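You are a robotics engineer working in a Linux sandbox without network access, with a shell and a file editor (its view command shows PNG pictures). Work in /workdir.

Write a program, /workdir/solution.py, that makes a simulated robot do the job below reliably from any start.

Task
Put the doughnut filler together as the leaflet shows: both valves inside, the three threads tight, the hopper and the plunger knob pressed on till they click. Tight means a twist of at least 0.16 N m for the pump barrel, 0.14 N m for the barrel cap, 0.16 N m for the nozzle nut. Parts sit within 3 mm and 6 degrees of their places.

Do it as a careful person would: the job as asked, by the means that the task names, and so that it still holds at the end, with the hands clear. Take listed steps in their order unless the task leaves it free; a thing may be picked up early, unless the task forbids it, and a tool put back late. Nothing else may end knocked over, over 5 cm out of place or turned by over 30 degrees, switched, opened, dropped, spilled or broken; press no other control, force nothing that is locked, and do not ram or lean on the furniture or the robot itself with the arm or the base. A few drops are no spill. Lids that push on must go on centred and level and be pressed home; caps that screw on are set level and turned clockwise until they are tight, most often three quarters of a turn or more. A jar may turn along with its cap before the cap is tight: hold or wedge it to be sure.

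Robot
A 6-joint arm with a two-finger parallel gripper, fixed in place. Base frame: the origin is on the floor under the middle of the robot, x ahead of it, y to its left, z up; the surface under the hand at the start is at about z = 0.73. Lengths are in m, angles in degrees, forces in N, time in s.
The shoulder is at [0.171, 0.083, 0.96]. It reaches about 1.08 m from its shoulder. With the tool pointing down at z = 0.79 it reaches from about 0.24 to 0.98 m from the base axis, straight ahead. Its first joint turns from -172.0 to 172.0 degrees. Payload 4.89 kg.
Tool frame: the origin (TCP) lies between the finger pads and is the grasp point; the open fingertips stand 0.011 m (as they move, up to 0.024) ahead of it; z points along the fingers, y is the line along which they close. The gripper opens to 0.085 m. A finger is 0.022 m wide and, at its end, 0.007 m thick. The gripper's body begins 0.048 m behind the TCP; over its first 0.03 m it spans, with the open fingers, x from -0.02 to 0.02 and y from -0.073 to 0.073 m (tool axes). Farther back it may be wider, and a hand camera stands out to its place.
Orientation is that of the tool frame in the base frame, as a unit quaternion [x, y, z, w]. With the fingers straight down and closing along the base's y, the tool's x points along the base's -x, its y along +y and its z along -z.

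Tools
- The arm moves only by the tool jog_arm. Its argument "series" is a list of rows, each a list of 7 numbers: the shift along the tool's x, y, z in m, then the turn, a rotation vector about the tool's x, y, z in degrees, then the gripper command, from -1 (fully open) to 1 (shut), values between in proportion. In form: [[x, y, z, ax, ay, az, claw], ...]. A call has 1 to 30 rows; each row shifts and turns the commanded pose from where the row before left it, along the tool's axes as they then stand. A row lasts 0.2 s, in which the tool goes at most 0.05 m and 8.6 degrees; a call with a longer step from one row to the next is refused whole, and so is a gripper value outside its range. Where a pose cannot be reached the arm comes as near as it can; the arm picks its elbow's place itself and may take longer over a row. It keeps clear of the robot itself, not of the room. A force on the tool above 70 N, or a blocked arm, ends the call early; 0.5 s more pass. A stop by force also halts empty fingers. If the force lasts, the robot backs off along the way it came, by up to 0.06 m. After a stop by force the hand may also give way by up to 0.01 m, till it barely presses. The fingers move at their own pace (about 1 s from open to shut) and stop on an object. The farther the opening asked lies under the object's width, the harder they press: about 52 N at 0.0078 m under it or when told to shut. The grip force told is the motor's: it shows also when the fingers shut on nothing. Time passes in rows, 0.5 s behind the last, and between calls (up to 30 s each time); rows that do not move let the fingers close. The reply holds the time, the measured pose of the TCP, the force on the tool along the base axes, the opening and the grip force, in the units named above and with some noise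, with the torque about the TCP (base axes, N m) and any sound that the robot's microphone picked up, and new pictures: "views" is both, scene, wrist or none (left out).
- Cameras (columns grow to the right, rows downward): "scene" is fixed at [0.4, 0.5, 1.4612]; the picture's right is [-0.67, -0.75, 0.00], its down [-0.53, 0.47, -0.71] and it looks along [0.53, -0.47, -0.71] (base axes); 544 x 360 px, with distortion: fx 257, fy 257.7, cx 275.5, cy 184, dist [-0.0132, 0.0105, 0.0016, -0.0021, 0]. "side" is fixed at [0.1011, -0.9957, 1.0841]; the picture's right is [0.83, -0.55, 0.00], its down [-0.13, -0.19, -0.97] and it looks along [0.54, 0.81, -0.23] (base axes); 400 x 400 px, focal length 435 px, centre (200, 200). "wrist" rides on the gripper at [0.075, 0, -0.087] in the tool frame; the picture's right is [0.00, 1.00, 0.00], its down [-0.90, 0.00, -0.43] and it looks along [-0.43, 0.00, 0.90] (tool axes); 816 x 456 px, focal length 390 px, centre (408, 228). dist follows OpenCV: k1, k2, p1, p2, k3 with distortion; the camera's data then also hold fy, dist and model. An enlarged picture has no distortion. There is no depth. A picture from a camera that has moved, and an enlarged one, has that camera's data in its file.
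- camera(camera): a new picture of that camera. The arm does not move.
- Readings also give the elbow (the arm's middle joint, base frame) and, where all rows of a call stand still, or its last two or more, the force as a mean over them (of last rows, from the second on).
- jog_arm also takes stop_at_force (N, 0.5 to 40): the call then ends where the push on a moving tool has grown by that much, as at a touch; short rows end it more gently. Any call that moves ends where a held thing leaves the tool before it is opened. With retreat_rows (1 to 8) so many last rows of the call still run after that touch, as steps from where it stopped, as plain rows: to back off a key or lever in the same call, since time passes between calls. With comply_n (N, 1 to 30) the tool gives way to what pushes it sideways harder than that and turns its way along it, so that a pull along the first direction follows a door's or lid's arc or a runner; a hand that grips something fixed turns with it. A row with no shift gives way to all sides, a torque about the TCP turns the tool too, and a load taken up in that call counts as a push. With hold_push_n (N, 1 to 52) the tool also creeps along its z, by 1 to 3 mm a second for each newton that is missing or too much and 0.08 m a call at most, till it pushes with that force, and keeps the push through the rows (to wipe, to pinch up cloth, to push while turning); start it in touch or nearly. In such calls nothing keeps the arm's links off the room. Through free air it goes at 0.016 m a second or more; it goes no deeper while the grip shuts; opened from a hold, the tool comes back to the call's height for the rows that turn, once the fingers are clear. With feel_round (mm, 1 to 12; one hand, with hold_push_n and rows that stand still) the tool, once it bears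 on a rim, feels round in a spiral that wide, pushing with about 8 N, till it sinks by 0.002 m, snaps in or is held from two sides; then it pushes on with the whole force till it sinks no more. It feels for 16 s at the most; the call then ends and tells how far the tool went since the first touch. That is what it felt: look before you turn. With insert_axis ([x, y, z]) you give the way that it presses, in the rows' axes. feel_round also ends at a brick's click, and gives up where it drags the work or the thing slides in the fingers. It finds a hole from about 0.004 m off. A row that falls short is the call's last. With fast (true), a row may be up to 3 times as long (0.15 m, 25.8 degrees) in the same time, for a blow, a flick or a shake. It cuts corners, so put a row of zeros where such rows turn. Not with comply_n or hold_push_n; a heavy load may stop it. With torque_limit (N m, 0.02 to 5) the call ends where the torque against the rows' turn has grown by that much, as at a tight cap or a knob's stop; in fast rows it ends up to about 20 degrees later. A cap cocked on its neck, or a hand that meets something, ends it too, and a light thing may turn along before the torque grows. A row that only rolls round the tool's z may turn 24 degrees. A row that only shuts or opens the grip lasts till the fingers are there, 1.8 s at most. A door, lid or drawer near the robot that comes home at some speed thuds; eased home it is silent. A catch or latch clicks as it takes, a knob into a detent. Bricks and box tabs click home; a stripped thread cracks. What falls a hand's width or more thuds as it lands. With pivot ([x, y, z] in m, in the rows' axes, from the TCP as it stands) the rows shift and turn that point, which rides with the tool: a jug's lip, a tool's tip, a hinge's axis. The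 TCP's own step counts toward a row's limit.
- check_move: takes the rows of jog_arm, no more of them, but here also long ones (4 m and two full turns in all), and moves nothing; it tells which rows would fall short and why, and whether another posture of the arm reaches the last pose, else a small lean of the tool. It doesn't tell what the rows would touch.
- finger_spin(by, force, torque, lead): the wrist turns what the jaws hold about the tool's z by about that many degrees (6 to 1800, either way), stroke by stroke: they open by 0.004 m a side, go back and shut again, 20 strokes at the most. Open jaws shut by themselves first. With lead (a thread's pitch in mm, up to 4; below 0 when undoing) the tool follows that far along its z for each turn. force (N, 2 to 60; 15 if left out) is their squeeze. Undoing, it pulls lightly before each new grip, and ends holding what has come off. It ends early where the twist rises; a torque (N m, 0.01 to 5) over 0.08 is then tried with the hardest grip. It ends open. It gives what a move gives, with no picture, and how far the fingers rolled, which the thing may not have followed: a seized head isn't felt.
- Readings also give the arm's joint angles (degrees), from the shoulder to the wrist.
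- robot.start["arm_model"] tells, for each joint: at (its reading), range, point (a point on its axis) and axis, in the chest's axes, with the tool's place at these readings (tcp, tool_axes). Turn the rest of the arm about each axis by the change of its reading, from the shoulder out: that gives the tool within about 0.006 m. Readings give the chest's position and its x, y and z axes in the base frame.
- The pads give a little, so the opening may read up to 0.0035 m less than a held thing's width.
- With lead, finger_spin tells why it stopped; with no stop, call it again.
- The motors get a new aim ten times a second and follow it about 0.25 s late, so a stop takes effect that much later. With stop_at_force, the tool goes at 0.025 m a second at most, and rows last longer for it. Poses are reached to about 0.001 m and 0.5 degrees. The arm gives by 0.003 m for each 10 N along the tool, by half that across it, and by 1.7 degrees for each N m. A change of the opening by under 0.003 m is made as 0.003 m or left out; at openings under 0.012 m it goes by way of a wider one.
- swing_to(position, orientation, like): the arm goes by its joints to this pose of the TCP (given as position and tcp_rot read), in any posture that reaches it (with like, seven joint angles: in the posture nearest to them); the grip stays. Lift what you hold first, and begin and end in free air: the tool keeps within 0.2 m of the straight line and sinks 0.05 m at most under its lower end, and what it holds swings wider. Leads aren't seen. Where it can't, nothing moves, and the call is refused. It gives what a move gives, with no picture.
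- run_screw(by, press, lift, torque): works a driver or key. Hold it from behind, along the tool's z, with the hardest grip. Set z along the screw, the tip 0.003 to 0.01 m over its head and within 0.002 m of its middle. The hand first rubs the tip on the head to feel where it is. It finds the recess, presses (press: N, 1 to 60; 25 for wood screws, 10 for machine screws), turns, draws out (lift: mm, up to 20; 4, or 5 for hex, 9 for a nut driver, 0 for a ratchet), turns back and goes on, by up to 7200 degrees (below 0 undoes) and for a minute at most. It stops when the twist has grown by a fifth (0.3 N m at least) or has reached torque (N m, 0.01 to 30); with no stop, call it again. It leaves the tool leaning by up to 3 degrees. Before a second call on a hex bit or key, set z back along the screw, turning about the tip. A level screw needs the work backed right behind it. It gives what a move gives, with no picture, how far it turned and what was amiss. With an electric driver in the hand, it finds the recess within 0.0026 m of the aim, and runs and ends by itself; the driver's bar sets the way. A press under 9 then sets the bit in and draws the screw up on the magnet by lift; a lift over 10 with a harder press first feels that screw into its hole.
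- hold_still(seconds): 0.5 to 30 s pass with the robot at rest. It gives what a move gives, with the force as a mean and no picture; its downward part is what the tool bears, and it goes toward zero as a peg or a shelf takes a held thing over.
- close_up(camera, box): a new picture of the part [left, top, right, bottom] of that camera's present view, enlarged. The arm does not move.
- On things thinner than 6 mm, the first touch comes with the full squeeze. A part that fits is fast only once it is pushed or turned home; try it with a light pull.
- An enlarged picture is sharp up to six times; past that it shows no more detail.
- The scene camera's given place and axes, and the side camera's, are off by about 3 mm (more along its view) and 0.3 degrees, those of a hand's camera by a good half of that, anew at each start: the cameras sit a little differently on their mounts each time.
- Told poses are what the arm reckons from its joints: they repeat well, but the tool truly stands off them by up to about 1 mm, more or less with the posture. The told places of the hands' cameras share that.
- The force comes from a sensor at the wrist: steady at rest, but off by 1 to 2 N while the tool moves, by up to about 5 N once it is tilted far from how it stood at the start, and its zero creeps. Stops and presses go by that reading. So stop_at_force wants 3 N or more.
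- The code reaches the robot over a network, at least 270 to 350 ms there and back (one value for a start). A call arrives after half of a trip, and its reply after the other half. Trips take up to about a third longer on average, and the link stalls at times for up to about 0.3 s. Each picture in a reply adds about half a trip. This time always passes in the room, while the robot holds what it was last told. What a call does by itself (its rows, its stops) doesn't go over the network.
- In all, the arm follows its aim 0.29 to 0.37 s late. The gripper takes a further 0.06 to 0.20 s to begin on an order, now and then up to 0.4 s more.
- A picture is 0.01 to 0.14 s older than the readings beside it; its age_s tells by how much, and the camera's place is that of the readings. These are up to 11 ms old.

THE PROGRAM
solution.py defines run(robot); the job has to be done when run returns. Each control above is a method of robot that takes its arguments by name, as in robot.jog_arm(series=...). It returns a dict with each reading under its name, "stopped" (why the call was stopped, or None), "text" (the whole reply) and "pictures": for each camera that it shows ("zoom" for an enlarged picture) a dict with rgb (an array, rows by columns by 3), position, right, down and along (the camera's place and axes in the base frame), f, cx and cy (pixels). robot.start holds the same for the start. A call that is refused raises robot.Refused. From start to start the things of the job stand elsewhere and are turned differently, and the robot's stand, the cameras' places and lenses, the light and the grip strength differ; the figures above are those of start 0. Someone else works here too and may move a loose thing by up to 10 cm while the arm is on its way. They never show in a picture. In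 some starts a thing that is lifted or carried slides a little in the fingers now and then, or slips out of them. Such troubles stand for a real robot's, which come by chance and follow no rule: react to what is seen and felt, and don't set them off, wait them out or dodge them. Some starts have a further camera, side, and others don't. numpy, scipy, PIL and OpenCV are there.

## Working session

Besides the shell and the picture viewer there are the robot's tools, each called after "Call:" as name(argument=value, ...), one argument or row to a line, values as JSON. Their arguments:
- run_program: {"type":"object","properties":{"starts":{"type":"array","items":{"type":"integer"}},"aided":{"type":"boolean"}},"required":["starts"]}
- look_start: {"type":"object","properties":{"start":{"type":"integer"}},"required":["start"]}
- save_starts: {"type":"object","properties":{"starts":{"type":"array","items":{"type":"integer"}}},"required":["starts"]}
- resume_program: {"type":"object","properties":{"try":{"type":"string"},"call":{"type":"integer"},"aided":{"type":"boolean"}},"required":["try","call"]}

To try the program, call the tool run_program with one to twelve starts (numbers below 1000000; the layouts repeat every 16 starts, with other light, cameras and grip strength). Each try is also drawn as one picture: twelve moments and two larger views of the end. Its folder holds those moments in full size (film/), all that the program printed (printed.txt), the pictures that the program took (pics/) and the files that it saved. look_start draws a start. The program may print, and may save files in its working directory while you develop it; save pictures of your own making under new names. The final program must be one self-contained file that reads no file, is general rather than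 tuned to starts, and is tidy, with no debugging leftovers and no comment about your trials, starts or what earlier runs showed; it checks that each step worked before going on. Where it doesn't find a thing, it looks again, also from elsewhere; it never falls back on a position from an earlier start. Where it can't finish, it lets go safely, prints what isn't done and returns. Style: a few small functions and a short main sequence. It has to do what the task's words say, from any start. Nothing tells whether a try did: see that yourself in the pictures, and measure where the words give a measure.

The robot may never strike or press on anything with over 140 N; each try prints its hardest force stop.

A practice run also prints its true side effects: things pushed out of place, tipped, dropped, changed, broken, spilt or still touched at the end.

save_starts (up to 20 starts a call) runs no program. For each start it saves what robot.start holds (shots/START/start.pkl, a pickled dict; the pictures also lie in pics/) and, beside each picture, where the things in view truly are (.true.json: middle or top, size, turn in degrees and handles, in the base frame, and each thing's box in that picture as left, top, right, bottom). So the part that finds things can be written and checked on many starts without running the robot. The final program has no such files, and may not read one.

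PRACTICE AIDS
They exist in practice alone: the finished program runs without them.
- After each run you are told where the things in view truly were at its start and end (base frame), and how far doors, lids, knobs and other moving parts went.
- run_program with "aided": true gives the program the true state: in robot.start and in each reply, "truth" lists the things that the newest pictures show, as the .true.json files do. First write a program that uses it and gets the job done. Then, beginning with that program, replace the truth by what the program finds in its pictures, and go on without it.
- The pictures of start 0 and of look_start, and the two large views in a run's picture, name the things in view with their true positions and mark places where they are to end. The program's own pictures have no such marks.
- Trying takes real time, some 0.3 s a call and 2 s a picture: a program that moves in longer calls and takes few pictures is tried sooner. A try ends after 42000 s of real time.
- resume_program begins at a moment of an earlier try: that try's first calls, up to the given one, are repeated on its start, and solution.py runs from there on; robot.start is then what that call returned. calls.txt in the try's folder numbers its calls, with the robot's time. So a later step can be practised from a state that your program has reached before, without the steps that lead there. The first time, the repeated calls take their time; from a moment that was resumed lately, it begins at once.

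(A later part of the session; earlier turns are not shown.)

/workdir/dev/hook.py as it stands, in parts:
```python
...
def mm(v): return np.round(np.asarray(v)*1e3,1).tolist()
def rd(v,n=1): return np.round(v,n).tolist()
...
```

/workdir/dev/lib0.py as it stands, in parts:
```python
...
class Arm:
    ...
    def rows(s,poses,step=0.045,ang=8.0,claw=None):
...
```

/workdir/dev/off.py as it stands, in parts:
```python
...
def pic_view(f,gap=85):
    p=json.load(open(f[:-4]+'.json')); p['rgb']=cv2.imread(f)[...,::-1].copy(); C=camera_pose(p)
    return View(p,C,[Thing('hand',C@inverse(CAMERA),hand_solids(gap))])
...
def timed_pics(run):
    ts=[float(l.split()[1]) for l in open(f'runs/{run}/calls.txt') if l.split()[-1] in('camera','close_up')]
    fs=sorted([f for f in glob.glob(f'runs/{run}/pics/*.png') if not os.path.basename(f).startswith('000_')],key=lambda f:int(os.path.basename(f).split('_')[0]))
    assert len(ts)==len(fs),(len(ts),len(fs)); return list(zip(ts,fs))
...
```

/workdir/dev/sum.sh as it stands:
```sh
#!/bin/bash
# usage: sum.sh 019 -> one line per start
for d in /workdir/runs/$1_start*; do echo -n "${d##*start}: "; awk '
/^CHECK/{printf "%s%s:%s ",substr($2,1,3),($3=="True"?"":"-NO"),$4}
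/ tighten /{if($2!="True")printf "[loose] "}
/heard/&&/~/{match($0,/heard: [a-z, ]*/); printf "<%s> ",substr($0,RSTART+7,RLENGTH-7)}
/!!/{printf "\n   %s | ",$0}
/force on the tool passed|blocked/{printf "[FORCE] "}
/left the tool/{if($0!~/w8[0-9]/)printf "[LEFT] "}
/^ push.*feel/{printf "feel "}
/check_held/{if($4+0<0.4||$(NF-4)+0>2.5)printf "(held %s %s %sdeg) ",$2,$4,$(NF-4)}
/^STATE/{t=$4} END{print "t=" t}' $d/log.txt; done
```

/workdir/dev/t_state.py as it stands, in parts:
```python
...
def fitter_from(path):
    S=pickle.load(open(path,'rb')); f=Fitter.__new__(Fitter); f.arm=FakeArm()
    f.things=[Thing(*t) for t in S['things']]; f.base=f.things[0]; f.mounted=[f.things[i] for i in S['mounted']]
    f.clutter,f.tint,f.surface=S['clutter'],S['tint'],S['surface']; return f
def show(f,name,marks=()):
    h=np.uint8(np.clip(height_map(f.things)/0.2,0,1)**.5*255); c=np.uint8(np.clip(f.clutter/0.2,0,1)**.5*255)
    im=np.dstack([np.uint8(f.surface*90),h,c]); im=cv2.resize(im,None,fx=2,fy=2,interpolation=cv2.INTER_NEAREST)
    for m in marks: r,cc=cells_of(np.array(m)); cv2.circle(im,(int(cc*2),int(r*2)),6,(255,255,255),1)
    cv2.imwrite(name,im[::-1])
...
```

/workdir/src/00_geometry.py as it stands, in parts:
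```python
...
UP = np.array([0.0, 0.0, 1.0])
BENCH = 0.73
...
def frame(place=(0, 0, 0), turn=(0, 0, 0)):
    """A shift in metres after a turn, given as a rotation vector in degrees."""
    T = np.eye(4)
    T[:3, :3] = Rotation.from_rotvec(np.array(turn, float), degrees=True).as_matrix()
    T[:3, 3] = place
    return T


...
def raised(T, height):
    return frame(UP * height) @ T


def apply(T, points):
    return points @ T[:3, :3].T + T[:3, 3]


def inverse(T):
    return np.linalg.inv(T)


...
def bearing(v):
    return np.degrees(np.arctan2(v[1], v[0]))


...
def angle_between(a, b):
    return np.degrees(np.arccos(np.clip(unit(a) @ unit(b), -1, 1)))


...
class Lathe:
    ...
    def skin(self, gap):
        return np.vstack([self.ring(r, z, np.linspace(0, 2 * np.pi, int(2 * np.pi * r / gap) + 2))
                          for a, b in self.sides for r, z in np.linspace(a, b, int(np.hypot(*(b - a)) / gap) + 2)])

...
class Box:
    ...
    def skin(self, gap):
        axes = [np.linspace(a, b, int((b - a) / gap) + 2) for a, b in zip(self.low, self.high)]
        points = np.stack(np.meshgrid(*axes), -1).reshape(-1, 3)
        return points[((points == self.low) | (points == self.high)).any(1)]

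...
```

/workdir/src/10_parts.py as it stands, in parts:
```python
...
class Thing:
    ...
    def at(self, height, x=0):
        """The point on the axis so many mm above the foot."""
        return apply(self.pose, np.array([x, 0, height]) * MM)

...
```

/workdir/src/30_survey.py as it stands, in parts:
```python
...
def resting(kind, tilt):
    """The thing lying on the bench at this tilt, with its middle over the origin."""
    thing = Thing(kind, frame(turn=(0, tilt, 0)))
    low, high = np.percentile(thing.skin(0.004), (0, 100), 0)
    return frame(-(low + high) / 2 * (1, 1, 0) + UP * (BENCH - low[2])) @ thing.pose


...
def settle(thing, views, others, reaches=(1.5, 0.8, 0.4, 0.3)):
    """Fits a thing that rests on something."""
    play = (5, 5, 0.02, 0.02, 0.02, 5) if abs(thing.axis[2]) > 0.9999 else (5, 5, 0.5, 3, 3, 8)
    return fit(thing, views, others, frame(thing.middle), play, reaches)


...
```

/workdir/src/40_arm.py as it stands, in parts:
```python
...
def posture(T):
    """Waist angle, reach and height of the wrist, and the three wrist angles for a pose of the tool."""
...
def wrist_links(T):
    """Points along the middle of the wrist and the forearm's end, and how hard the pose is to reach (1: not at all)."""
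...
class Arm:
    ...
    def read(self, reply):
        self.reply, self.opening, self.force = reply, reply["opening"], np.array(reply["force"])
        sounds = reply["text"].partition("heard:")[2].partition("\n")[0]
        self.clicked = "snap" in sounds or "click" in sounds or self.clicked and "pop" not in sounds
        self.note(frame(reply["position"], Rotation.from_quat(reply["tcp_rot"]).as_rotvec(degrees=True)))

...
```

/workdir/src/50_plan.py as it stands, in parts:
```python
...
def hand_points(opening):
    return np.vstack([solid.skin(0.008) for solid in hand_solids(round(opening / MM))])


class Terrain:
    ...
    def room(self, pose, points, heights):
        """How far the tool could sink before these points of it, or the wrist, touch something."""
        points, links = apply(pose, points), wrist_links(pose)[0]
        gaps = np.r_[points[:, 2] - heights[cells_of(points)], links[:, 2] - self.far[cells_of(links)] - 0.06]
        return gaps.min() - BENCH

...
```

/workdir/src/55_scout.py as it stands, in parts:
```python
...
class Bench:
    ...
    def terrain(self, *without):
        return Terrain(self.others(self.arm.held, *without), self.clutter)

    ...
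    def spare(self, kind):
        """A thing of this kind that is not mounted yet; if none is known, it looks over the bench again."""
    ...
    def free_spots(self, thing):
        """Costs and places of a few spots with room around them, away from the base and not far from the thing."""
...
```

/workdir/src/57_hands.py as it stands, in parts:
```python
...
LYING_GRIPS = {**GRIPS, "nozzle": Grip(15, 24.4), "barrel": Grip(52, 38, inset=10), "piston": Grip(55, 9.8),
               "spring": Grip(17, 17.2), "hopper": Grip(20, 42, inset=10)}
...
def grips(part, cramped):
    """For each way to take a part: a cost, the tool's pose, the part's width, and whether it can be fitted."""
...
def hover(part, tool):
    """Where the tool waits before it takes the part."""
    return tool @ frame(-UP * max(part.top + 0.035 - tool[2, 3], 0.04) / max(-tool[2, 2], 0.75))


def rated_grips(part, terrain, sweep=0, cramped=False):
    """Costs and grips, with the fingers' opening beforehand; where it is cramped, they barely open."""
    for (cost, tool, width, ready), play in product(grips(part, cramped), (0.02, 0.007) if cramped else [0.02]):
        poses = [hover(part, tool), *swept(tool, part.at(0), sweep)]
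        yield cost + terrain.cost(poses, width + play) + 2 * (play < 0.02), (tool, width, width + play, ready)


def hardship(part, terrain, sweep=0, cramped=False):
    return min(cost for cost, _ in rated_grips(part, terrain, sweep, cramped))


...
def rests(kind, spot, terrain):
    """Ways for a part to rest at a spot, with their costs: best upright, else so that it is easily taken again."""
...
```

Call:
run_program(
  starts=[152,153,154,155,156,157,158,159],
)

```text
start 152: the program ran to its end; ended at 1898 s after 1032 calls; force stops 0; side effects: none; picture: runs/037_start152/film.png
truly, at the start (base frame, m): filler base middle [0.529, -0.253, 0.76], turned 13.0 degrees; valve middle [0.784, -0.154, 0.748], turned -143.0 degrees; valve middle [0.717, -0.234, 0.748], turned 157.0 degrees; piston middle [0.771, -0.482, 0.791], turned -71.0 degrees; return spring middle [0.576, -0.394, 0.745], turned -114.0 degrees; filling nozzle middle [0.358, -0.416, 0.772], turned -45.0 degrees; hopper lid middle [0.729, 0.138, 0.747], turned -145.0 degrees; pump barrel middle [0.645, -0.461, 0.749], turned -36.0 degrees; barrel cap middle [0.429, -0.421, 0.738], turned -4.0 degrees; plunger knob middle [0.535, -0.671, 0.744], turned -34.0 degrees; nozzle nut middle [0.716, -0.346, 0.738], turned -121.0 degrees; hopper middle [0.653, -0.068, 0.802], turned -95.0 degrees; order ticket middle [0.598, -0.718, 0.769], turned -90.0 degrees; ticket holder middle [0.598, -0.718, 0.742], turned -90.0 degrees
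truly, at the end (base frame, m): filler base middle [0.529, -0.253, 0.76], turned 13.0 degrees; valve middle [0.455, -0.27, 0.789], turned 167.0 degrees; valve middle [0.611, -0.234, 0.789], turned 147.0 degrees; piston middle [0.54, -0.25, 0.837], turned -71.0 degrees; return spring middle [0.542, -0.25, 0.866], turned -105.0 degrees; filling nozzle middle [0.611, -0.235, 0.827], turned -14.0 degrees; hopper lid middle [0.455, -0.27, 0.921], turned 165.0 degrees; pump barrel middle [0.541, -0.25, 0.808], turned -152.0 degrees; barrel cap middle [0.541, -0.25, 0.843], turned 91.0 degrees; plunger knob middle [0.54, -0.25, 0.898], turned -34.0 degrees; nozzle nut middle [0.611, -0.235, 0.784], turned 8.0 degrees; hopper middle [0.455, -0.27, 0.846], turned -109.0 degrees; draining board middle [0.607, -0.077, 0.739], turned -95.0 degrees

start 153: the program ran to its end; ended at 2198 s after 1111 calls; force stops 0; side effects: none; picture: runs/037_start153/film.png
truly, at the start (base frame, m): filler base middle [0.425, -0.16, 0.76], turned 178.0 degrees; valve middle [0.462, -0.27, 0.748], turned 150.0 degrees; valve middle [0.713, -0.184, 0.748], turned -26.0 degrees; piston middle [0.664, -0.512, 0.791], turned -99.0 degrees; return spring middle [0.64, -0.601, 0.745], turned -167.0 degrees; filling nozzle middle [0.629, -0.249, 0.772], turned 32.0 degrees; hopper lid middle [0.607, 0.23, 0.747], turned -71.0 degrees; pump barrel middle [0.425, -0.473, 0.749], turned -156.0 degrees; barrel cap middle [0.418, -0.339, 0.738], turned -29.0 degrees; plunger knob middle [0.549, -0.289, 0.744], turned 129.0 degrees; nozzle nut middle [0.389, -0.557, 0.738], turned -173.0 degrees; hopper middle [0.614, 0.076, 0.775], turned -147.0 degrees
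truly, at the end (base frame, m): filler base middle [0.424, -0.16, 0.76], turned 178.0 degrees; valve middle [0.501, -0.163, 0.789], turned 160.0 degrees; valve middle [0.34, -0.157, 0.789], turned 36.0 degrees; piston middle [0.412, -0.16, 0.837], turned -89.0 degrees; return spring middle [0.411, -0.16, 0.866], turned -148.0 degrees; filling nozzle middle [0.34, -0.157, 0.827], turned -68.0 degrees; hopper lid middle [0.5, -0.162, 0.921], turned -122.0 degrees; pump barrel middle [0.412, -0.16, 0.808], turned -133.0 degrees; barrel cap middle [0.412, -0.16, 0.843], turned 61.0 degrees; plunger knob middle [0.412, -0.16, 0.898], turned 130.0 degrees; nozzle nut middle [0.34, -0.157, 0.784], turned -65.0 degrees; hopper middle [0.5, -0.163, 0.846], turned 50.0 degrees; draining board middle [0.643, -0.013, 0.739], turned -90.0 degrees; leaflet middle [0.853, -0.315, 0.863], turned -93.0 degrees

start 154: the program ran to its end; ended at 3042 s after 1683 calls; force stops 0; side effects: none; picture: runs/037_start154/film.png
truly, at the start (base frame, m): filler base middle [0.571, -0.237, 0.76], turned -90.0 degrees; valve middle [0.463, 0.021, 0.748], turned 104.0 degrees; valve middle [0.669, -0.062, 0.748], turned -112.0 degrees; piston middle [0.704, -0.376, 0.791], turned -113.0 degrees; return spring middle [0.568, -0.489, 0.745], turned -139.0 degrees; filling nozzle middle [0.402, -0.233, 0.772], turned 16.0 degrees; hopper lid middle [0.348, 0.143, 0.747], turned -99.0 degrees; pump barrel middle [0.691, -0.228, 0.749], turned 143.0 degrees; barrel cap middle [0.779, -0.555, 0.738], turned 105.0 degrees; plunger knob middle [0.465, -0.346, 0.744], turned 178.0 degrees; nozzle nut middle [0.66, -0.464, 0.738], turned -10.0 degrees; hopper middle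 [0.437, -0.071, 0.77], turned -12.0 degrees; draining board middle [0.598, 0.04, 0.739], turned -90.0 degrees
truly, at the end (base frame, m): filler base middle [0.571, -0.237, 0.76], turned -90.0 degrees; valve middle [0.571, -0.161, 0.789], turned 15.0 degrees; valve middle [0.748, 0.174, 0.739], turned -103.0 degrees; piston middle [0.704, -0.376, 0.791], turned -113.0 degrees; return spring middle [0.568, -0.489, 0.745], turned -139.0 degrees; filling nozzle middle [0.402, -0.233, 0.772], turned 16.0 degrees; hopper lid middle [0.348, 0.143, 0.747], turned -99.0 degrees; pump barrel middle [0.691, -0.228, 0.749], turned 143.0 degrees; barrel cap middle [0.779, -0.555, 0.738], turned 105.0 degrees; plunger knob middle [0.465, -0.346, 0.744], turned 178.0 degrees; nozzle nut middle [0.66, -0.464, 0.738], turned -10.0 degrees; hopper middle [0.437, -0.071, 0.77], turned -12.0 degrees; draining board middle [0.598, 0.04, 0.739], turned -90.0 degrees; leaflet middle [0.861, -0.233, 0.863], turned -88.0 degrees; mini chocolate doughnut middle [0.588, 0.585, 0.744], turned -90.0 degrees
valve: the valve is not where it was
valve: the valve cannot be stood up
valve: the valve cannot be stood up
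valve: the valve cannot be stood up
valve: the valve cannot be stood up
valve: the valve cannot be stood up
valve: the valve cannot be stood up
valve: the valve cannot be stood up
valve: the valve cannot be stood up
valve: the valve cannot be stood up
Stopped: the valve could not be fitted. Not done: valve, nozzle, nut, barrel, piston, cap, spring, knob, hopper, lid

start 155: the program ran to its end; ended at 1933 s after 1072 calls; force stops 0; side effects: none; picture: runs/037_start155/film.png
truly, at the start (base frame, m): filler base middle [0.579, -0.289, 0.76], turned -86.0 degrees; valve middle [0.734, -0.158, 0.748], turned 115.0 degrees; valve middle [0.461, -0.241, 0.748], turned -66.0 degrees; piston middle [0.753, -0.522, 0.791], turned -52.0 degrees; return spring middle [0.74, -0.317, 0.745], turned -140.0 degrees; filling nozzle middle [0.707, -0.372, 0.772], turned 92.0 degrees; hopper lid middle [0.645, 0.126, 0.747], turned 120.0 degrees; pump barrel middle [0.55, -0.506, 0.749], turned -171.0 degrees; barrel cap middle [0.395, -0.276, 0.738], turned -4.0 degrees; plunger knob middle [0.359, -0.441, 0.744], turned -131.0 degrees; nozzle nut middle [0.335, -0.539, 0.738], turned 167.0 degrees; hopper middle [0.406, -0.11, 0.77], turned 160.0 degrees; draining board middle [0.598, -0.06, 0.739], turned -90.0 degrees; leaflet middle [0.874, -0.244, 0.863], turned -89.0 degrees
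truly, at the end (base frame, m): filler base middle [0.579, -0.289, 0.76], turned -86.0 degrees; valve middle [0.586, -0.372, 0.789], turned 85.0 degrees; valve middle [0.575, -0.213, 0.789], turned -55.0 degrees; piston middle [0.58, -0.3, 0.837], turned -42.0 degrees; return spring middle [0.58, -0.301, 0.866], turned -160.0 degrees; filling nozzle middle [0.585, -0.373, 0.827], turned 81.0 degrees; hopper lid middle [0.574, -0.213, 0.921], turned 81.0 degrees; pump barrel middle [0.58, -0.301, 0.808], turned -145.0 degrees; barrel cap middle [0.58, -0.301, 0.843], turned 90.0 degrees; plunger knob middle [0.58, -0.3, 0.898], turned -101.0 degrees; nozzle nut middle [0.585, -0.372, 0.784], turned -96.0 degrees; hopper middle [0.574, -0.213, 0.846], turned 62.0 degrees; draining board middle [0.598, -0.06, 0.739], turned -90.0 degrees; leaflet middle [0.874, -0.244, 0.863], turned -89.0 degrees

start 156: the program ran to its end; ended at 2117 s after 1115 calls; force stops 0; side effects: none; picture: runs/037_start156/film.png
truly, at the start (base frame, m): filler base middle [0.635, -0.118, 0.76], turned -88.0 degrees; valve middle [0.464, -0.062, 0.748], turned -4.0 degrees; valve middle [0.574, -0.276, 0.748], turned 36.0 degrees; piston middle [0.719, -0.397, 0.791], turned -88.0 degrees; return spring middle [0.656, -0.324, 0.745], turned -37.0 degrees; filling nozzle middle [0.526, -0.171, 0.772], turned 151.0 degrees; hopper lid middle [0.556, 0.259, 0.747], turned -52.0 degrees; pump barrel middle [0.897, -0.42, 0.749], turned -166.0 degrees; barrel cap middle [0.532, -0.479, 0.738], turned 144.0 degrees; plunger knob middle [0.475, -0.263, 0.744], turned 180.0 degrees; nozzle nut middle [0.366, -0.367, 0.738], turned 109.0 degrees; hopper middle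 [0.731, 0.217, 0.77], turned 124.0 degrees; order ticket middle [0.598, -0.568, 0.769], turned -90.0 degrees; ticket holder middle [0.598, -0.568, 0.742], turned -90.0 degrees; sealed chocolate doughnut middle [0.571, -0.681, 0.77], turned -90.0 degrees; sealed pineapple doughnut middle [0.628, -0.681, 0.77], turned -90.0 degrees
truly, at the end (base frame, m): filler base middle [0.635, -0.118, 0.76], turned -88.0 degrees; valve middle [0.633, -0.042, 0.789], turned 7.0 degrees; valve middle [0.637, -0.203, 0.789], turned 46.0 degrees; piston middle [0.635, -0.13, 0.837], turned -78.0 degrees; return spring middle [0.635, -0.13, 0.866], turned -27.0 degrees; filling nozzle middle [0.638, -0.202, 0.827], turned 162.0 degrees; hopper lid middle [0.633, -0.042, 0.921], turned -82.0 degrees; pump barrel middle [0.635, -0.13, 0.808], turned 38.0 degrees; barrel cap middle [0.635, -0.13, 0.843], turned -113.0 degrees; plunger knob middle [0.635, -0.13, 0.898], turned -160.0 degrees; nozzle nut middle [0.637, -0.202, 0.784], turned -136.0 degrees; hopper middle [0.633, -0.042, 0.846], turned 69.0 degrees; draining board middle [0.648, 0.09, 0.739], turned -90.0 degrees; leaflet middle [0.888, -0.127, 0.863], turned -86.0 degrees
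nut: the nut is not where it was

start 157: the program ran to its end; ended at 2020 s after 1086 calls; force stops 0; side effects: none; picture: runs/037_start157/film.png
truly, at the start (base frame, m): filler base middle [0.578, -0.185, 0.76], turned -90.0 degrees; valve middle [0.411, -0.044, 0.748], turned -146.0 degrees; valve middle [0.512, 0.156, 0.748], turned 124.0 degrees; piston middle [0.677, -0.389, 0.791], turned -88.0 degrees; return spring middle [0.561, -0.51, 0.745], turned -19.0 degrees; filling nozzle middle [0.614, -0.512, 0.772], turned 63.0 degrees; hopper lid middle [0.576, 0.251, 0.747], turned 162.0 degrees; pump barrel middle [0.69, -0.228, 0.749], turned -78.0 degrees; barrel cap middle [0.702, -0.14, 0.738], turned 4.0 degrees; plunger knob middle [0.435, -0.443, 0.744], turned -65.0 degrees; nozzle nut middle [0.606, -0.366, 0.738], turned -88.0 degrees; hopper middle [0.389, -0.203, 0.77], turned 78.0 degrees; piston holder middle [0.677, -0.389, 0.741], turned -88.0 degrees
truly, at the end (base frame, m): filler base middle [0.578, -0.185, 0.76], turned -90.0 degrees; valve middle [0.578, -0.269, 0.789], turned 84.0 degrees; piston middle [0.578, -0.197, 0.837], turned -80.0 degrees; return spring middle [0.578, -0.197, 0.866], turned 3.0 degrees; filling nozzle middle [0.578, -0.269, 0.827], turned 73.0 degrees; hopper lid middle [0.578, -0.109, 0.921], turned 122.0 degrees; pump barrel middle [0.578, -0.197, 0.808], turned 56.0 degrees; barrel cap middle [0.578, -0.197, 0.843], turned 63.0 degrees; plunger knob middle [0.578, -0.197, 0.898], turned -45.0 degrees; nozzle nut middle [0.578, -0.269, 0.784], turned 110.0 degrees; hopper middle [0.578, -0.109, 0.846], turned 50.0 degrees; draining board middle [0.598, 0.04, 0.739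], turned -90.0 degrees; leaflet middle [0.859, -0.249, 0.863], turned -86.0 degrees; piston holder middle [0.677, -0.389, 0.741], turned -88.0 degrees

start 158: the program ran to its end; ended at 2164 s after 1183 calls; force stops 0; side effects: none; picture: runs/037_start158/film.png
truly, at the start (base frame, m): filler base middle [0.626, -0.16, 0.76], turned 88.0 degrees; valve middle [0.743, -0.071, 0.748], turned -66.0 degrees; valve middle [0.769, -0.161, 0.748], turned -14.0 degrees; piston middle [0.715, -0.507, 0.791], turned -87.0 degrees; return spring middle [0.632, -0.338, 0.745], turned 17.0 degrees; filling nozzle middle [0.761, -0.343, 0.772], turned 162.0 degrees; hopper lid middle [0.806, 0.259, 0.747], turned 179.0 degrees; pump barrel middle [0.552, -0.332, 0.749], turned -43.0 degrees; barrel cap middle [0.655, -0.422, 0.738], turned 105.0 degrees; plunger knob middle [0.736, -0.273, 0.744], turned 57.0 degrees; nozzle nut middle [0.459, -0.206, 0.738], turned -111.0 degrees; hopper middle [0.72, 0.071, 0.802], turned -114.0 degrees; draining board middle [0.674, 0.078, 0.739], turned -114.0 degrees
truly, at the end (base frame, m): filler base middle [0.626, -0.159, 0.76], turned 88.0 degrees; valve middle [0.629, -0.075, 0.789], turned -66.0 degrees; valve middle [0.623, -0.235, 0.789], turned -65.0 degrees; piston middle [0.626, -0.147, 0.837], turned -67.0 degrees; return spring middle [0.626, -0.148, 0.866], turned 26.0 degrees; filling nozzle middle [0.629, -0.075, 0.827], turned -178.0 degrees; hopper lid middle [0.623, -0.235, 0.921], turned 130.0 degrees; pump barrel middle [0.626, -0.147, 0.808], turned -140.0 degrees; barrel cap middle [0.626, -0.147, 0.843], turned -158.0 degrees; plunger knob middle [0.626, -0.147, 0.898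], turned 57.0 degrees; nozzle nut middle [0.629, -0.075, 0.784], turned -23.0 degrees; hopper middle [0.623, -0.235, 0.846], turned -149.0 degrees; leaflet middle [0.967, -0.185, 0.863], turned -90.0 degrees; piston holder middle [0.715, -0.507, 0.741], turned -87.0 degrees; draining board middle [0.675, 0.077, 0.739], turned -114.0 degrees
valve: stopped in row 9: the held thing left the tool; the commanded pose is now the measured one

start 159: the program ran to its end; ended at 2124 s after 1086 calls; force stops 0; side effects: none; picture: runs/037_start159/film.png
truly, at the start (base frame, m): filler base middle [0.555, 0.22, 0.76], turned -152.0 degrees; valve middle [0.496, 0.492, 0.752], turned -94.0 degrees; valve middle [0.72, 0.303, 0.748], turned -46.0 degrees; piston middle [0.86, 0.214, 0.791], turned -31.0 degrees; return spring middle [0.956, 0.236, 0.745], turned 23.0 degrees; filling nozzle middle [0.918, 0.053, 0.772], turned -86.0 degrees; hopper lid middle [0.348, 0.602, 0.747], turned 43.0 degrees; pump barrel middle [0.979, 0.185, 0.749], turned -127.0 degrees; barrel cap middle [0.746, 0.169, 0.738], turned 130.0 degrees; plunger knob middle [0.782, 0.107, 0.744], turned 8.0 degrees; nozzle nut middle [0.711, 0.0, 0.738], turned 153.0 degrees; hopper middle [0.611, 0.488, 0.775], turned 15.0 degrees; draining board middle [0.48, 0.452, 0.739], turned -35.0 degrees
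truly, at the end (base frame, m): filler base middle [0.555, 0.22, 0.76], turned -152.0 degrees; valve middle [0.623, 0.256, 0.789], turned -46.0 degrees; piston middle [0.544, 0.215, 0.837], turned -31.0 degrees; filling nozzle middle [0.48, 0.181, 0.827], turned -66.0 degrees; hopper lid middle [0.622, 0.256, 0.921], turned 3.0 degrees; pump barrel middle [0.544, 0.215, 0.808], turned -68.0 degrees; barrel cap middle [0.544, 0.215, 0.843], turned -115.0 degrees; plunger knob middle [0.544, 0.215, 0.898], turned 18.0 degrees; nozzle nut middle [0.48, 0.181, 0.784], turned -111.0 degrees; hopper middle [0.622, 0.256, 0.846], turned 98.0 degrees; leaflet middle [0.814, 0.482, 0.863], turned -45.0 degrees; draining board middle [0.48, 0.452, 0.739], turned -35.0 degrees; piston holder middle [0.86, 0.214, 0.741], turned -31.0 degrees
```

```bash
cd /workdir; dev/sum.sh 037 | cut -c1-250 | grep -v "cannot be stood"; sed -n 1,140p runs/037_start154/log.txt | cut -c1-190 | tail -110
```

```text
152: val:0.6 val:1.0 noz:-0.1 nut:1.7 bar:0.3 pis:0.6 feel cap:0.8 spr:-0.9 <snap> kno:0.6 <snap> hop:0.1 lid:0.4 t=1897.1
153: val:0.6 val:1.2 noz:-0.6 nut:0.8 bar:0.6 pis:0.1 cap:0.8 spr:-0.1 <snap> kno:0.7 <snap> hop:-0.2 lid:0.3 t=2196.8
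154: val:0.9 
     !! grasp the valve is not where it was | val-NO:-41.0 
155: val:1.0 val:0.5 noz:-0.5 nut:1.3 bar:-0.1 pis:0.4 feel cap:0.7 spr:-0.2 <snap> kno:0.4 <snap> hop:-0.2 feel lid:0.2 t=1932.4
156: val:1.0 val:0.6 noz:0.5 
     !! grasp the nut is not where it was | nut-NO:-45.9 nut:0.8 bar:-0.5 pis:0.3 feel cap:0.3 spr:-0.8 <snap> kno:0.3 <snap> hop:-0.1 lid:0.2 t=2116.7
157: val:0.5 val:1.4 noz:-0.2 feel nut:0.3 bar:-0.2 pis:0.4 cap:0.2 spr:0.8 <snap> kno:0.5 <snap> hop:-0.2 lid:0.1 t=2019.0
158: [LEFT] 
     !! insert stopped in row 9: the held thing left the tool; the commanded pose is now the measured one | [LEFT] val-NO:40.5 val:0.6 val:1.5 noz:0.9 nut:1.6 bar:0.3 pis:0.5 cap:1.0 spr:-0.8 <snap> kno:1.1 <snap> hop:0.8 feel lid:0.7 t=2163.0
159: val:0.4 val:0.2 noz:-0.6 nut:0.7 bar:-0.8 pis:0.1 cap:-0.1 spr:-0.8 <snap> kno:0.3 <snap> hop:-0.4 lid:0.2 t=2123.7
   fit#7 valve check 0.78 moved [0.1, -0.4, -4.1] 0.1 tilt 0.1 z 42.0
CHECK valve True 0.9 tilt 0.1 t243 z126.6 F[-0.1, -0.1, -0.1] w85.2/0
STATE 1 time 242.9
   fit#8 valve grasp 0.04 moved [-3.4, -3.9, 0.0] 0.0 tilt 0.0 z 0.0
  !! grasp the valve is not where it was
   fit#8 base check 0.74 moved [-0.7, 0.1, 0.0] 0.0 tilt 0.0 z 0.0
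   fit#9 valve check 0.44 moved [-0.5, 0.3, -1.7] 1.6 tilt 1.7 z 39.3
   fit#10 valve check 0.4 moved [-0.5, 0.7, -3.3] 2.6 tilt 2.7 z 42.6
CHECK valve False -41.0 tilt 0.0 t270 z127.4 F[-0.9, -0.1, -0.4] w85.2/0
  find valve 0.51 ([707.8, -145.4, 739.2], 107.0) 4
   fit#11 valve confirm 0.55 at [707.9, -145.5, 739.5] moved 0.3 tilt 104.8 colour True
   fit#12 valve confirm 0.56 at [708.0, -145.6, 739.4] moved 0.2 tilt 104.6 colour True
   fit#13 valve grasp 0.65 moved [0.1, 0.4, -0.2] 1.4 tilt 103.2 z 13.7
   fit#14 valve grasp 0.53 moved [0.1, -0.8, -0.0] 0.0 tilt 103.3 z 13.6
 grasp valve t354 z28.8 F[-0.2, 0.5, -0.2] w12.0/54 inhand [-29.9, 0.7, 11.8] lean 7.0
   fit#15 valve check_held 0.54 moved [-0.1, -0.1, -0.0] 0.0 tilt 103.3 z 43.3
   fit#16 valve check_held 0.55 moved [-0.1, 0.2, -0.0] 0.0 tilt 102.8 z 38.0
    ~ t374 z28.8 F[-0.5, 0.3, -0.5] w12.0/54 stopped in row 7: F
 lower gap 0.3 off [0.3, -0.2] tilt 103.0 t374 z28.8 F[-0.5, 0.3, -0.5] w12.0/54
   fit#17 valve confirm 0.55 at [748.0, 169.0, 739.7] moved 1.1 tilt 105.1 colour True
   fit#18 valve grasp 0.56 moved [0.2, -0.0, -0.9] 2.1 tilt 103.0 z 13.4
   fit#19 valve grasp 0.44 moved [0.1, 0.3, -0.0] 0.0 tilt 103.0 z 13.6
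 grasp valve t414 z27.7 F[-1.0, 0.1, -0.2] w12.0/54 inhand [-28.3, -0.2, 10.8] lean 7.0
   fit#20 valve check_held 0.51 moved [0.4, 0.1, -0.0] 0.0 tilt 103.0 z 42.9
   fit#21 valve check_held 0.49 moved [0.0, 0.4, -0.0] 0.0 tilt 103.2 z 37.9
    ~ t433 z27.8 F[-1.3, 0.7, -0.3] w12.0/54 stopped in row 6: F
 lower gap 0.5 off [-0.3, -0.8] tilt 103.0 t433 z27.8 F[-1.3, 0.7, -0.3] w12.0/54
   fit#22 valve confirm 0.57 at [747.3, 169.1, 739.9] moved 1.3 tilt 105.4 colour True
   fit#23 valve grasp 0.59 moved [-0.3, -0.2, -0.6] 1.3 tilt 104.1 z 14.1
   fit#24 valve grasp 0.5 moved [0.7, 0.1, -0.0] 0.0 tilt 104.1 z 14.1
 grasp valve t470 z28.8 F[-0.9, 0.0, -0.3] w12.0/54 inhand [-29.4, -0.2, 11.8] lean 6.0
   fit#25 valve check_held 0.53 moved [0.2, -0.0, -0.0] 0.0 tilt 104.2 z 43.3
   fit#26 valve check_held 0.49 moved [-0.2, 0.6, -0.0] 0.0 tilt 103.0 z 37.6
   fit#27 valve check_held 0.58 moved [1.3, 0.5, -2.1] 0.4 tilt 103.2 z 35.6
    ~ t486 z29.3 F[-1.0, 0.5, 0.2] w11.6/54 stopped in row 8: F
 lower gap -1.3 off [0.2, 0.1] tilt 103.0 t486 z29.3 F[-1.0, 0.5, 0.2] w11.6/54
   fit#28 valve confirm 0.54 at [746.3, 170.1, 739.7] moved 1.9 tilt 104.9 colour True
   fit#29 valve grasp 0.61 moved [0.1, -0.3, -0.8] 1.6 tilt 103.3 z 13.5
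   fit#30 valve grasp 0.53 moved [0.6, -0.2, -0.0] 0.0 tilt 103.2 z 13.2
 grasp valve t523 z28.2 F[-0.4, 0.3, -0.9] w11.6/54 inhand [-29.7, -0.2, 11.5] lean 7.0
   fit#31 valve check_held 0.55 moved [0.1, 0.0, -0.0] 0.0 tilt 103.2 z 42.6
   fit#32 valve check_held 0.51 moved [-0.0, 0.2, -0.0] 0.0 tilt 102.8 z 37.0
    ~ t543 z28.4 F[-0.9, 0.1, 0.1] w11.6/53 stopped in row 7: F
 lower gap 0.1 off [-0.1, -0.9] tilt 103.0 t543 z28.4 F[-0.9, 0.1, 0.1] w11.6/53
  !! fetch the valve cannot be stood up
   fit#32 base check 0.75 moved [-0.1, -0.1, -0.0] 0.0 tilt 0.0 z -0.0
   fit#33 valve check 0.39 moved [-0.3, 0.4, -2.0] 0.9 tilt 1.0 z 39.0
   fit#34 valve check 0.34 moved [-0.7, 0.6, -4.0] 2.3 tilt 2.3 z 42.0
CHECK valve False -27.7 tilt 103.0 t569 z125.8 F[-0.6, 0.7, 0.0] w85.2/0
  find valve 0.47 ([746.3, 169.3, 738.0], 100.0) 4
   fit#35 valve confirm 0.56 at [747.5, 169.3, 739.8] moved 2.1 tilt 105.7 colour True
   fit#36 valve confirm 0.55 at [747.7, 169.3, 739.4] moved 0.4 tilt 104.6 colour True
   fit#37 valve grasp 0.61 moved [-0.5, -0.5, -0.4] 1.2 tilt 103.8 z 13.5
   fit#38 valve grasp 0.53 moved [1.2, 0.4, -0.0] 0.0 tilt 103.8 z 13.4
 grasp valve t652 z28.5 F[-0.2, 0.7, -0.5] w12.0/54 inhand [-29.6, -0.0, 12.1] lean 6.0
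   fit#39 valve check_held 0.55 moved [0.2, -0.0, -0.0] 0.0 tilt 103.8 z 43.2
   fit#40 valve check_held 0.52 moved [-0.1, 0.0, -0.0] 0.0 tilt 103.3 z 37.8
    ~ t672 z28.9 F[-0.8, 0.6, 0.1] w11.6/54 stopped in row 7: F
 lower gap 0.1 off [-0.1, -0.2] tilt 103.0 t672 z28.9 F[-0.8, 0.6, 0.1] w11.6/54
   fit#41 valve confirm 0.57 at [747.1, 170.4, 739.6] moved 1.1 tilt 105.3 colour True
   fit#42 valve grasp 0.6 moved [0.0, -0.3, -0.8] 1.8 tilt 103.5 z 13.5
   fit#43 valve grasp 0.53 moved [0.7, 0.2, -0.0] 0.0 tilt 103.5 z 13.5
 grasp valve t709 z28.0 F[-0.5, 0.5, -0.3] w11.6/54 inhand [-28.9, 0.0, 11.3] lean 7.0
   fit#44 valve check_held 0.51 moved [-0.0, 0.6, -0.0] 0.0 tilt 103.5 z 43.5
   fit#45 valve check_held 0.6 moved [1.3, 0.3, -1.9] 0.7 tilt 103.6 z 41.6
   fit#46 valve check_held 0.61 moved [0.0, 0.0, 0.0] 0.0 tilt 103.0 z 37.5
    ~ t728 z28.2 F[-0.7, 0.4, 0.0] w11.6/53 stopped in row 8: F
 lower gap -1.7 off [0.1, -0.7] tilt 103.0 t728 z28.2 F[-0.7, 0.4, 0.0] w11.6/53
   fit#47 valve confirm 0.54 at [746.1, 169.0, 739.7] moved 2.2 tilt 105.0 colour True
   fit#48 valve grasp 0.61 moved [-0.1, -0.1, -0.9] 1.6 tilt 103.4 z 13.5
   fit#49 valve grasp 0.55 moved [1.1, 0.7, -0.0] 0.0 tilt 103.4 z 13.4
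 grasp valve t768 z28.0 F[-0.5, 0.8, -0.5] w12.0/54 inhand [-29.6, -0.1, 11.3] lean 7.0
   fit#50 valve check_held 0.56 moved [0.0, 0.4, -0.0] 0.0 tilt 103.0 z 43.1
   fit#51 valve check_held 0.59 moved [-0.3, 0.5, -0.0] 0.0 tilt 103.2 z 37.4
   fit#52 valve check_held 0.65 moved [0.6, 0.7, -1.1] 0.9 tilt 103.9 z 36.3
    ~ t788 z28.3 F[-1.1, 0.4, -0.5] w11.6/54 stopped in row 7: F
 lower gap -1.3 off [0.3, -0.5] tilt 103.0 t788 z28.3 F[-1.1, 0.4, -0.5] w11.6/54
   fit#53 valve confirm 0.57 at [747.2, 168.9, 739.7] moved 1.5 tilt 105.5 colour True
   fit#54 valve grasp 0.6 moved [-0.5, 0.0, -0.8] 2.0 tilt 103.5 z 13.7
   fit#55 valve grasp 0.55 moved [0.9, -0.2, -0.0] 0.0 tilt 103.6 z 13.9
 grasp valve t825 z28.7 F[-0.8, 0.8, -0.3] w12.0/54 inhand [-28.5, -0.1, 11.8] lean 6.0
   fit#56 valve check_held 0.54 moved [0.1, 0.0, -0.0] 0.0 tilt 103.5 z 43.2
   fit#57 valve check_held 0.53 moved [0.2, -0.0, -0.0] 0.0 tilt 103.1 z 37.4
    ~ t844 z28.8 F[-1.0, 0.3, 0.1] w12.0/54 stopped in row 7: F
 lower gap 0.4 off [0.3, 0.2] tilt 103.0 t844 z28.8 F[-1.0, 0.3, 0.1] w12.0/54
  !! fetch the valve cannot be stood up
   fit#57 base check 0.72 moved [0.3, 0.1, 0.0] 0.0 tilt 0.1 z 0.0
   fit#58 valve check 0.44 moved [-0.3, 0.1, -0.9] 0.5 tilt 0.6 z 40.1
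   fit#59 valve check 0.42 moved [-0.8, 0.5, -2.7] 2.4 tilt 2.5 z 43.2
CHECK valve False -27.7 tilt 103.0 t871 z127.1 F[-0.7, 0.6, -0.6] w85.2/0
  find valve 0.5 ([747.1, 170.9, 739.0], 102.0) 4
   fit#60 valve confirm 0.57 at [747.9, 170.8, 739.7] moved 1.1 tilt 105.2 colour True
   fit#61 valve confirm 0.55 at [747.6, 170.9, 739.6] moved 0.3 tilt 104.6 colour True
   fit#62 valve grasp 0.61 moved [0.3, -0.3, -1.3] 3.3 tilt 101.4 z 12.8
   fit#63 valve grasp 0.51 moved [0.8, 0.8, 0.0] 0.0 tilt 101.4 z 12.7
 grasp valve t953 z27.9 F[-0.7, 0.5, -0.7] w12.0/54 inhand [-29.1, 0.1, 10.9] lean 9.0
   fit#64 valve check_held 0.5 moved [-0.0, 0.4, -0.0] 0.0 tilt 101.4 z 42.6
   fit#65 valve check_held 0.54 moved [-0.0, 0.5, -0.0] 0.0 tilt 102.9 z 37.5
    ~ t973 z28.1 F[-0.7, 0.7, 0.1] w12.0/54 stopped in row 7: F
 lower gap 0.5 off [-0.4, -0.1] tilt 103.0 t973 z28.1 F[-0.7, 0.7, 0.1] w12.0/54
   fit#66 valve confirm 0.57 at [747.1, 168.9, 740.0] moved 1.7 tilt 105.3 colour True
   fit#67 valve grasp 0.62 moved [-0.8, -0.3, -0.3] 0.6 tilt 104.7 z 14.4
   fit#68 valve grasp 0.5 moved [0.9, 0.3, -0.0] 0.0 tilt 104.7 z 14.5
 grasp valve t1013 z28.1 F[-0.5, 0.5, 0.1] w12.0/54 inhand [-29.8, -0.1, 11.0] lean 5.0
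   fit#69 valve check_held 0.53 moved [-0.1, -0.0, -0.0] 0.0 tilt 104.7 z 44.7
   fit#70 valve check_held 0.52 moved [0.0, 0.0, -0.0] 0.0 tilt 102.9 z 37.4
    ~ t1032 z28.6 F[-1.2, 0.3, -0.1] w11.6/54 stopped in row 6: F
 lower gap 0.9 off [0.0, -0.2] tilt 103.0 t1032 z28.6 F[-1.2, 0.3, -0.1] w11.6/54
   fit#71 valve confirm 0.58 at [748.0, 170.3, 739.7] moved 0.5 tilt 105.7 colour True
   fit#72 valve grasp 0.61 moved [-0.0, -0.1, -0.7] 1.2 tilt 104.6 z 13.8
```

```bash
cd /workdir; cat dev/t_state.py; cat dev/t_drop.py; ls runs/037_start154/ | grep -v jpg
```

```text
exec(open('/workdir/dev/off.py').read())
class FakeArm(Arm):
    def __init__(s): s.held=None; s.opening=0.085; s.pose=tool_at((0.4,0,1.1),0)
def fitter_from(path):
    S=pickle.load(open(path,'rb')); f=Fitter.__new__(Fitter); f.arm=FakeArm()
    f.things=[Thing(*t) for t in S['things']]; f.base=f.things[0]; f.mounted=[f.things[i] for i in S['mounted']]
    f.clutter,f.tint,f.surface=S['clutter'],S['tint'],S['surface']; return f
def show(f,name,marks=()):
    h=np.uint8(np.clip(height_map(f.things)/0.2,0,1)**.5*255); c=np.uint8(np.clip(f.clutter/0.2,0,1)**.5*255)
    im=np.dstack([np.uint8(f.surface*90),h,c]); im=cv2.resize(im,None,fx=2,fy=2,interpolation=cv2.INTER_NEAREST)
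    for m in marks: r,cc=cells_of(np.array(m)); cv2.circle(im,(int(cc*2),int(r*2)),6,(255,255,255),1)
    cv2.imwrite(name,im[::-1])
if __name__=='__main__':
    f=fitter_from('runs/020_start111/state7.pkl'); p=f.spare('spring'); print(p.at(0)); p.pose=frame((0.993,0.2754,BENCH))
    show(f,'tmp/s.png',[p.at(0)])
    print(sorted(c for c,_ in rated_grips(p,f.terrain(p)))[:3])
# offline: parts dropped and rolled till they touch something; share without a grip
import sys,time
N=int(sys.argv[1]); __name__='x'
exec(open('/workdir/dev/t_state.py').read())
rng=np.random.default_rng(int(sys.argv[2]) if len(sys.argv)>2 else 1); seen=set(); stats={}; BAD=[]
for d in sorted(glob.glob('runs/0[12][0-9]_start*/state0.pkl'),reverse=True):
    s=int(d.split('start')[1].split('/')[0])%16
    if s in seen: continue
    seen.add(s); f=fitter_from(d); out=[]
    for step in STEPS:
        part=next((t for t in f.others(*f.mounted) if t.kind==step.kind),None)
        if part is None: continue
        terrain=f.terrain(part); p0=part.middle; goal=f.base.at(0,step.x); n=0
        for _ in range(N*6):
            tilt=rng.choice(sum(LOOKS[part.kind][1:],[])); yaw=rng.uniform(0,360)
            start=(p0+(goal-p0)*rng.uniform(.1,.9))*(1,1,0)+np.r_[rng.normal(0,.02,2),0]
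            rest=frame(turn=UP*yaw)@resting(part.kind,tilt); skin=Thing(part.kind,rest).skin(0.003)
            rolls=tilt%180 and part.kind not in('lid','hopper','knob')
            way=apply(frame(turn=UP*(yaw+90*rng.choice([-1,1])+rng.normal(0,25))),np.array([1.,0,0]))
            free=lambda at:(terrain.heights[cells_of(skin+at)]<=skin[:,2]-BENCH+0.001).all()
            if not free(start): continue
            at=start
            for k in range(int(rng.uniform(0,.2 if rolls else .04)/.001)):
                if not free(at+way*.001): break
                at=at+way*.001
            part.pose=frame(at)@rest
            if widened(f.surface,0.03)[cells_of(at)]<0.5: continue
            t=time.time(); c0=hardship(part,terrain); c=c0 if c0<GRAZING else min(c for c,_ in rated_grips(part,terrain,0,True))
            st=stats.setdefault((part.kind,int(tilt)),[0,0,0,0,0]); st[0]+=1; st[1]+=c0>GRAZING; st[2]+=c>GRAZING; st[3]+=c==np.inf; st[4]=max(st[4],round(time.time()-t,1)); n+=1
            if c==np.inf: BAD.append((d,len(f.mounted),part.kind,part.pose))
            if n>=N: break
        part.pose=frame(f.base.at(step.seat,step.x)); f.mounted.append(part)
for k in sorted(stats): print(k,[float(x) for x in stats[k]])
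print(np.sum(list(stats.values()),0)); pickle.dump(BAD,open('tmp/bad.pkl','wb'))
calls.txt
film
film.png
log.txt
pics
printed.txt
solution.py
state0.pkl
state1.pkl
```

```bash
cd /workdir; cat > dev/t_154.py <<'EOF'
__name__='x'
exec(open('/workdir/dev/t_state.py').read())
f=fitter_from('runs/037_start154/state1.pkl'); p=f.spare('valve')
def table(p):
    T=f.terrain(p); rows={}
    for c,(tool,w,o,ready) in rated_grips(p,T):
        lean=round(angle_between(-p.axis,tool[:3,2])/5)*5; k=(lean,round(angle_between(-UP,tool[:3,2])/10)*10)
        if c<rows.get(k,(np.inf,))[0]: rows[k]=(c,tool,w)
    for k,(c,tool,w) in sorted(rows.items()):
        q=Thing(p.kind,p.pose); inh=inverse(tool)@p.pose; best=(np.inf,)
        for far,spot in f.free_spots(p):
            for cost,pose in rests(p.kind,spot,T) if 0 else [(0,frame(spot,UP*y)) for y in range(0,360,20)]:
                t=pose@inverse(inh); cc=far+T.cost([raised(t,.024),raised(t,.004)],w+.014)
                best=min(best,(round(cc,1),))
        print('  ',k,round(c,1),'upright seat cost',best)
for yaw in (-103,-13,77,167):
    p.pose=frame((.748,.172,0),UP*yaw)@resting('valve',103); print(yaw); table(p)
show(f,'tmp/s.png',[p.at(0)]+[s for _,s in f.free_spots(p)]); print([(round(c,1),rd(s,3)) for c,s in f.free_spots(p)])
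EOF
python3 dev/t_154.py
```

```text
-103
   (50, 50) 2.9 upright seat cost (np.float64(0.0),)
   (75, 30) 6.1 upright seat cost (inf,)
   (90, 10) 5.3 upright seat cost (inf,)
   (110, 10) 4.9 upright seat cost (inf,)
   (130, 30) 6.4 upright seat cost (inf,)
-13
   (75, 30) 6.3 upright seat cost (inf,)
   (90, 10) 5.1 upright seat cost (inf,)
   (110, 10) 4.8 upright seat cost (inf,)
   (130, 30) 5.8 upright seat cost (inf,)
77
   (50, 50) 2.9 upright seat cost (np.float64(0.0),)
   (55, 50) 3.1 upright seat cost (np.float64(0.3),)
   (75, 30) 5.9 upright seat cost (inf,)
   (90, 10) 5.2 upright seat cost (inf,)
   (110, 10) 4.9 upright seat cost (inf,)
   (130, 30) 6.0 upright seat cost (inf,)
167
   (50, 50) 3.8 upright seat cost (np.float64(0.0),)
   (55, 50) 2.2 upright seat cost (np.float64(0.3),)
   (75, 30) 5.8 upright seat cost (inf,)
   (90, 10) 5.1 upright seat cost (inf,)
   (110, 10) 4.8 upright seat cost (inf,)
   (130, 30) 7.6 upright seat cost (inf,)
[(np.float64(0.0), [0.748, 0.17, 0.73]), (np.float64(0.2), [0.712, 0.242, 0.73]), (np.float64(0.3), [0.644, 0.194, 0.73])]
```

```bash
cd /workdir; cat > dev/t_154.py <<'EOF'
__name__='x'
exec(open('/workdir/dev/t_state.py').read())
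f=fitter_from('runs/037_start154/state1.pkl'); p=f.spare('valve'); T=f.terrain(p)
def best(p,leans):
    out=[]
    for lean in leans:
        globals()['ways_to_take']=lambda part,cramped:[(LYING_GRIPS[part.kind],lean,False)]
        out.append(round(float(hardship(p,T)),1))
    return out
L=(40,45,50,55,60,-50,-55,-60,110)
print(L)
for tilt in (101,103,105,107):
    for yaw in (-160,-100,-40,20,80,140):
        p.pose=frame((.748,.172,0),UP*yaw)@resting('valve',tilt); print(tilt,yaw,best(p,L))
print('upright seats')
for lean in L:
    globals()['ways_to_take']=lambda part,cramped:[(LYING_GRIPS[part.kind],lean,False)]
    p.pose=frame((.748,.172,0))@resting('valve',103); c,tool,w,_=next(grips(p,False)); inh=inverse(tool)@p.pose
    print(lean,round(min(T.cost([raised(frame((.748,.172,BENCH),UP*y)@inverse(inh),h) for h in(.024,.004)],w+.014) for y in range(0,360,20)),1), 'lowest hand point',mm(apply(frame((0,0,0))@inverse(inh),hand_points(w+.014))[:,2].min()))
EOF
python3 dev/t_154.py
```

```text
(40, 45, 50, 55, 60, -50, -55, -60, 110)
101 -160 [inf, inf, inf, inf, 4.1, inf, inf, 2.4, 6.6]
101 -100 [3.3, 2.8, 2.8, 2.8, 2.8, inf, 3.7, 2.8, 5.3]
101 -40 [inf, inf, inf, inf, inf, inf, inf, inf, 4.9]
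101 20 [inf, inf, inf, inf, inf, inf, inf, inf, 4.9]
101 80 [inf, 2.6, 2.5, 2.6, 2.7, inf, 3.1, 3.2, 5.0]
101 140 [2.7, 2.8, 3.0, 3.1, 3.3, inf, 2.5, 2.6, 5.9]
103 -160 [inf, inf, inf, inf, inf, inf, inf, inf, 6.5]
103 -100 [3.9, 2.9, 2.8, 2.8, 2.9, inf, 4.3, 3.1, 5.2]
103 -40 [inf, inf, inf, inf, inf, inf, inf, inf, 4.8]
103 20 [inf, inf, inf, inf, inf, inf, inf, inf, 4.8]
103 80 [inf, 2.8, 2.5, 2.6, 2.7, inf, 3.1, 3.2, 4.9]
103 140 [2.7, 2.8, 3.0, 3.1, 3.3, inf, 2.6, 2.7, 5.8]
105 -160 [inf, inf, inf, inf, inf, inf, inf, inf, 6.4]
105 -100 [inf, 3.3, 2.9, 2.9, 2.9, inf, inf, 3.6, 5.1]
105 -40 [inf, inf, inf, inf, inf, inf, inf, inf, 4.7]
105 20 [inf, inf, inf, inf, inf, inf, inf, inf, 4.7]
105 80 [inf, inf, 2.7, 2.6, 2.7, inf, inf, 3.2, 4.8]
105 140 [inf, 2.9, 3.0, 3.2, 3.3, inf, inf, 2.7, 5.7]
107 -160 [inf, inf, inf, inf, inf, inf, inf, inf, 6.3]
107 -100 [inf, 3.8, 3.0, 3.0, 3.0, inf, inf, 4.2, 5.0]
107 -40 [inf, inf, inf, inf, inf, inf, inf, inf, 4.6]
107 20 [inf, inf, inf, inf, inf, inf, inf, inf, 4.6]
107 80 [inf, inf, 2.9, 2.7, 2.8, inf, inf, 3.3, 4.7]
107 140 [inf, 2.9, 3.0, 3.2, 3.3, inf, inf, 2.8, 5.6]
upright seats
40 0.0 lowest hand point 15.9
45 0.0 lowest hand point 15.5
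50 0.0 lowest hand point 11.0
55 0.1 lowest hand point -1.0
60 inf lowest hand point -12.7
-50 0.4 lowest hand point 15.3
-55 0.6 lowest hand point 15.2
-60 0.7 lowest hand point 15.2
110 inf lowest hand point -115.6
```

```bash
cd /workdir; cat > dev/t_154b.py <<'EOF'
__name__='x'
exec(open('/workdir/dev/t_state.py').read())
f=fitter_from('runs/037_start154/state1.pkl'); p=f.spare('valve'); T=f.terrain(p)
P=[x for x in timed_pics('037_start154') if 374<x[0]<410]; print(P)
V=[pic_view(x[1]) for x in P[:2]]
best=(0,)
for yaw in range(0,360,20):
    q=Thing('valve',frame((.748,.169,0),UP*yaw)@resting('valve',103)); s=settle(q,V,[],(6,4,2.5,1.5,.8,.4))
    if s>best[0]: best=(s,q)
q=best[1]; print(best[0],mm(q.middle),bearing(q.axis),angle_between(UP,q.axis),mm(q.skin(.002)[:,2].min()))
p.pose=q.pose
for c,(tool,w,o,r) in sorted(rated_grips(p,T),key=lambda x:x[0])[:5]: print(round(c,1),round(angle_between(-p.axis,tool[:3,2])))
for c,tool,w,r in grips(p,False):
    if c<3: print(round(c,1),round(angle_between(-p.axis,tool[:3,2])),'strain',rd([wrist_links(t)[1] for t in(tool,hover(p,tool))],2),'room',mm(T.room(tool,hand_points(w+.02),T.heights)),rd(posture(tool),2))
EOF
python3 dev/t_154b.py
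```

```text
[(386.2, 'runs/037_start154/pics/218_zoom.png'), (393.0, 'runs/037_start154/pics/222_zoom.png'), (399.9, 'runs/037_start154/pics/226_zoom.png')]
0.420887538057878 [748.8, 168.0, 738.6] 179.17324746215587 102.18677970788866 729.4
2.2 55
4.8 110
5.0 90
5.8 75
inf 75
1.6 40 strain [1.1, 1.09] room -53.9 [4.73, 0.46, -0.09, -62.08, 4.91, -177.4]
2.0 50 strain [1.09, 1.08] room -6.0 [4.45, 0.48, -0.06, -52.07, 4.17, -176.76]
2.2 55 strain [0.0, 0.0] room 3.7 [4.29, 0.5, -0.04, -47.07, 3.75, 3.49]
```

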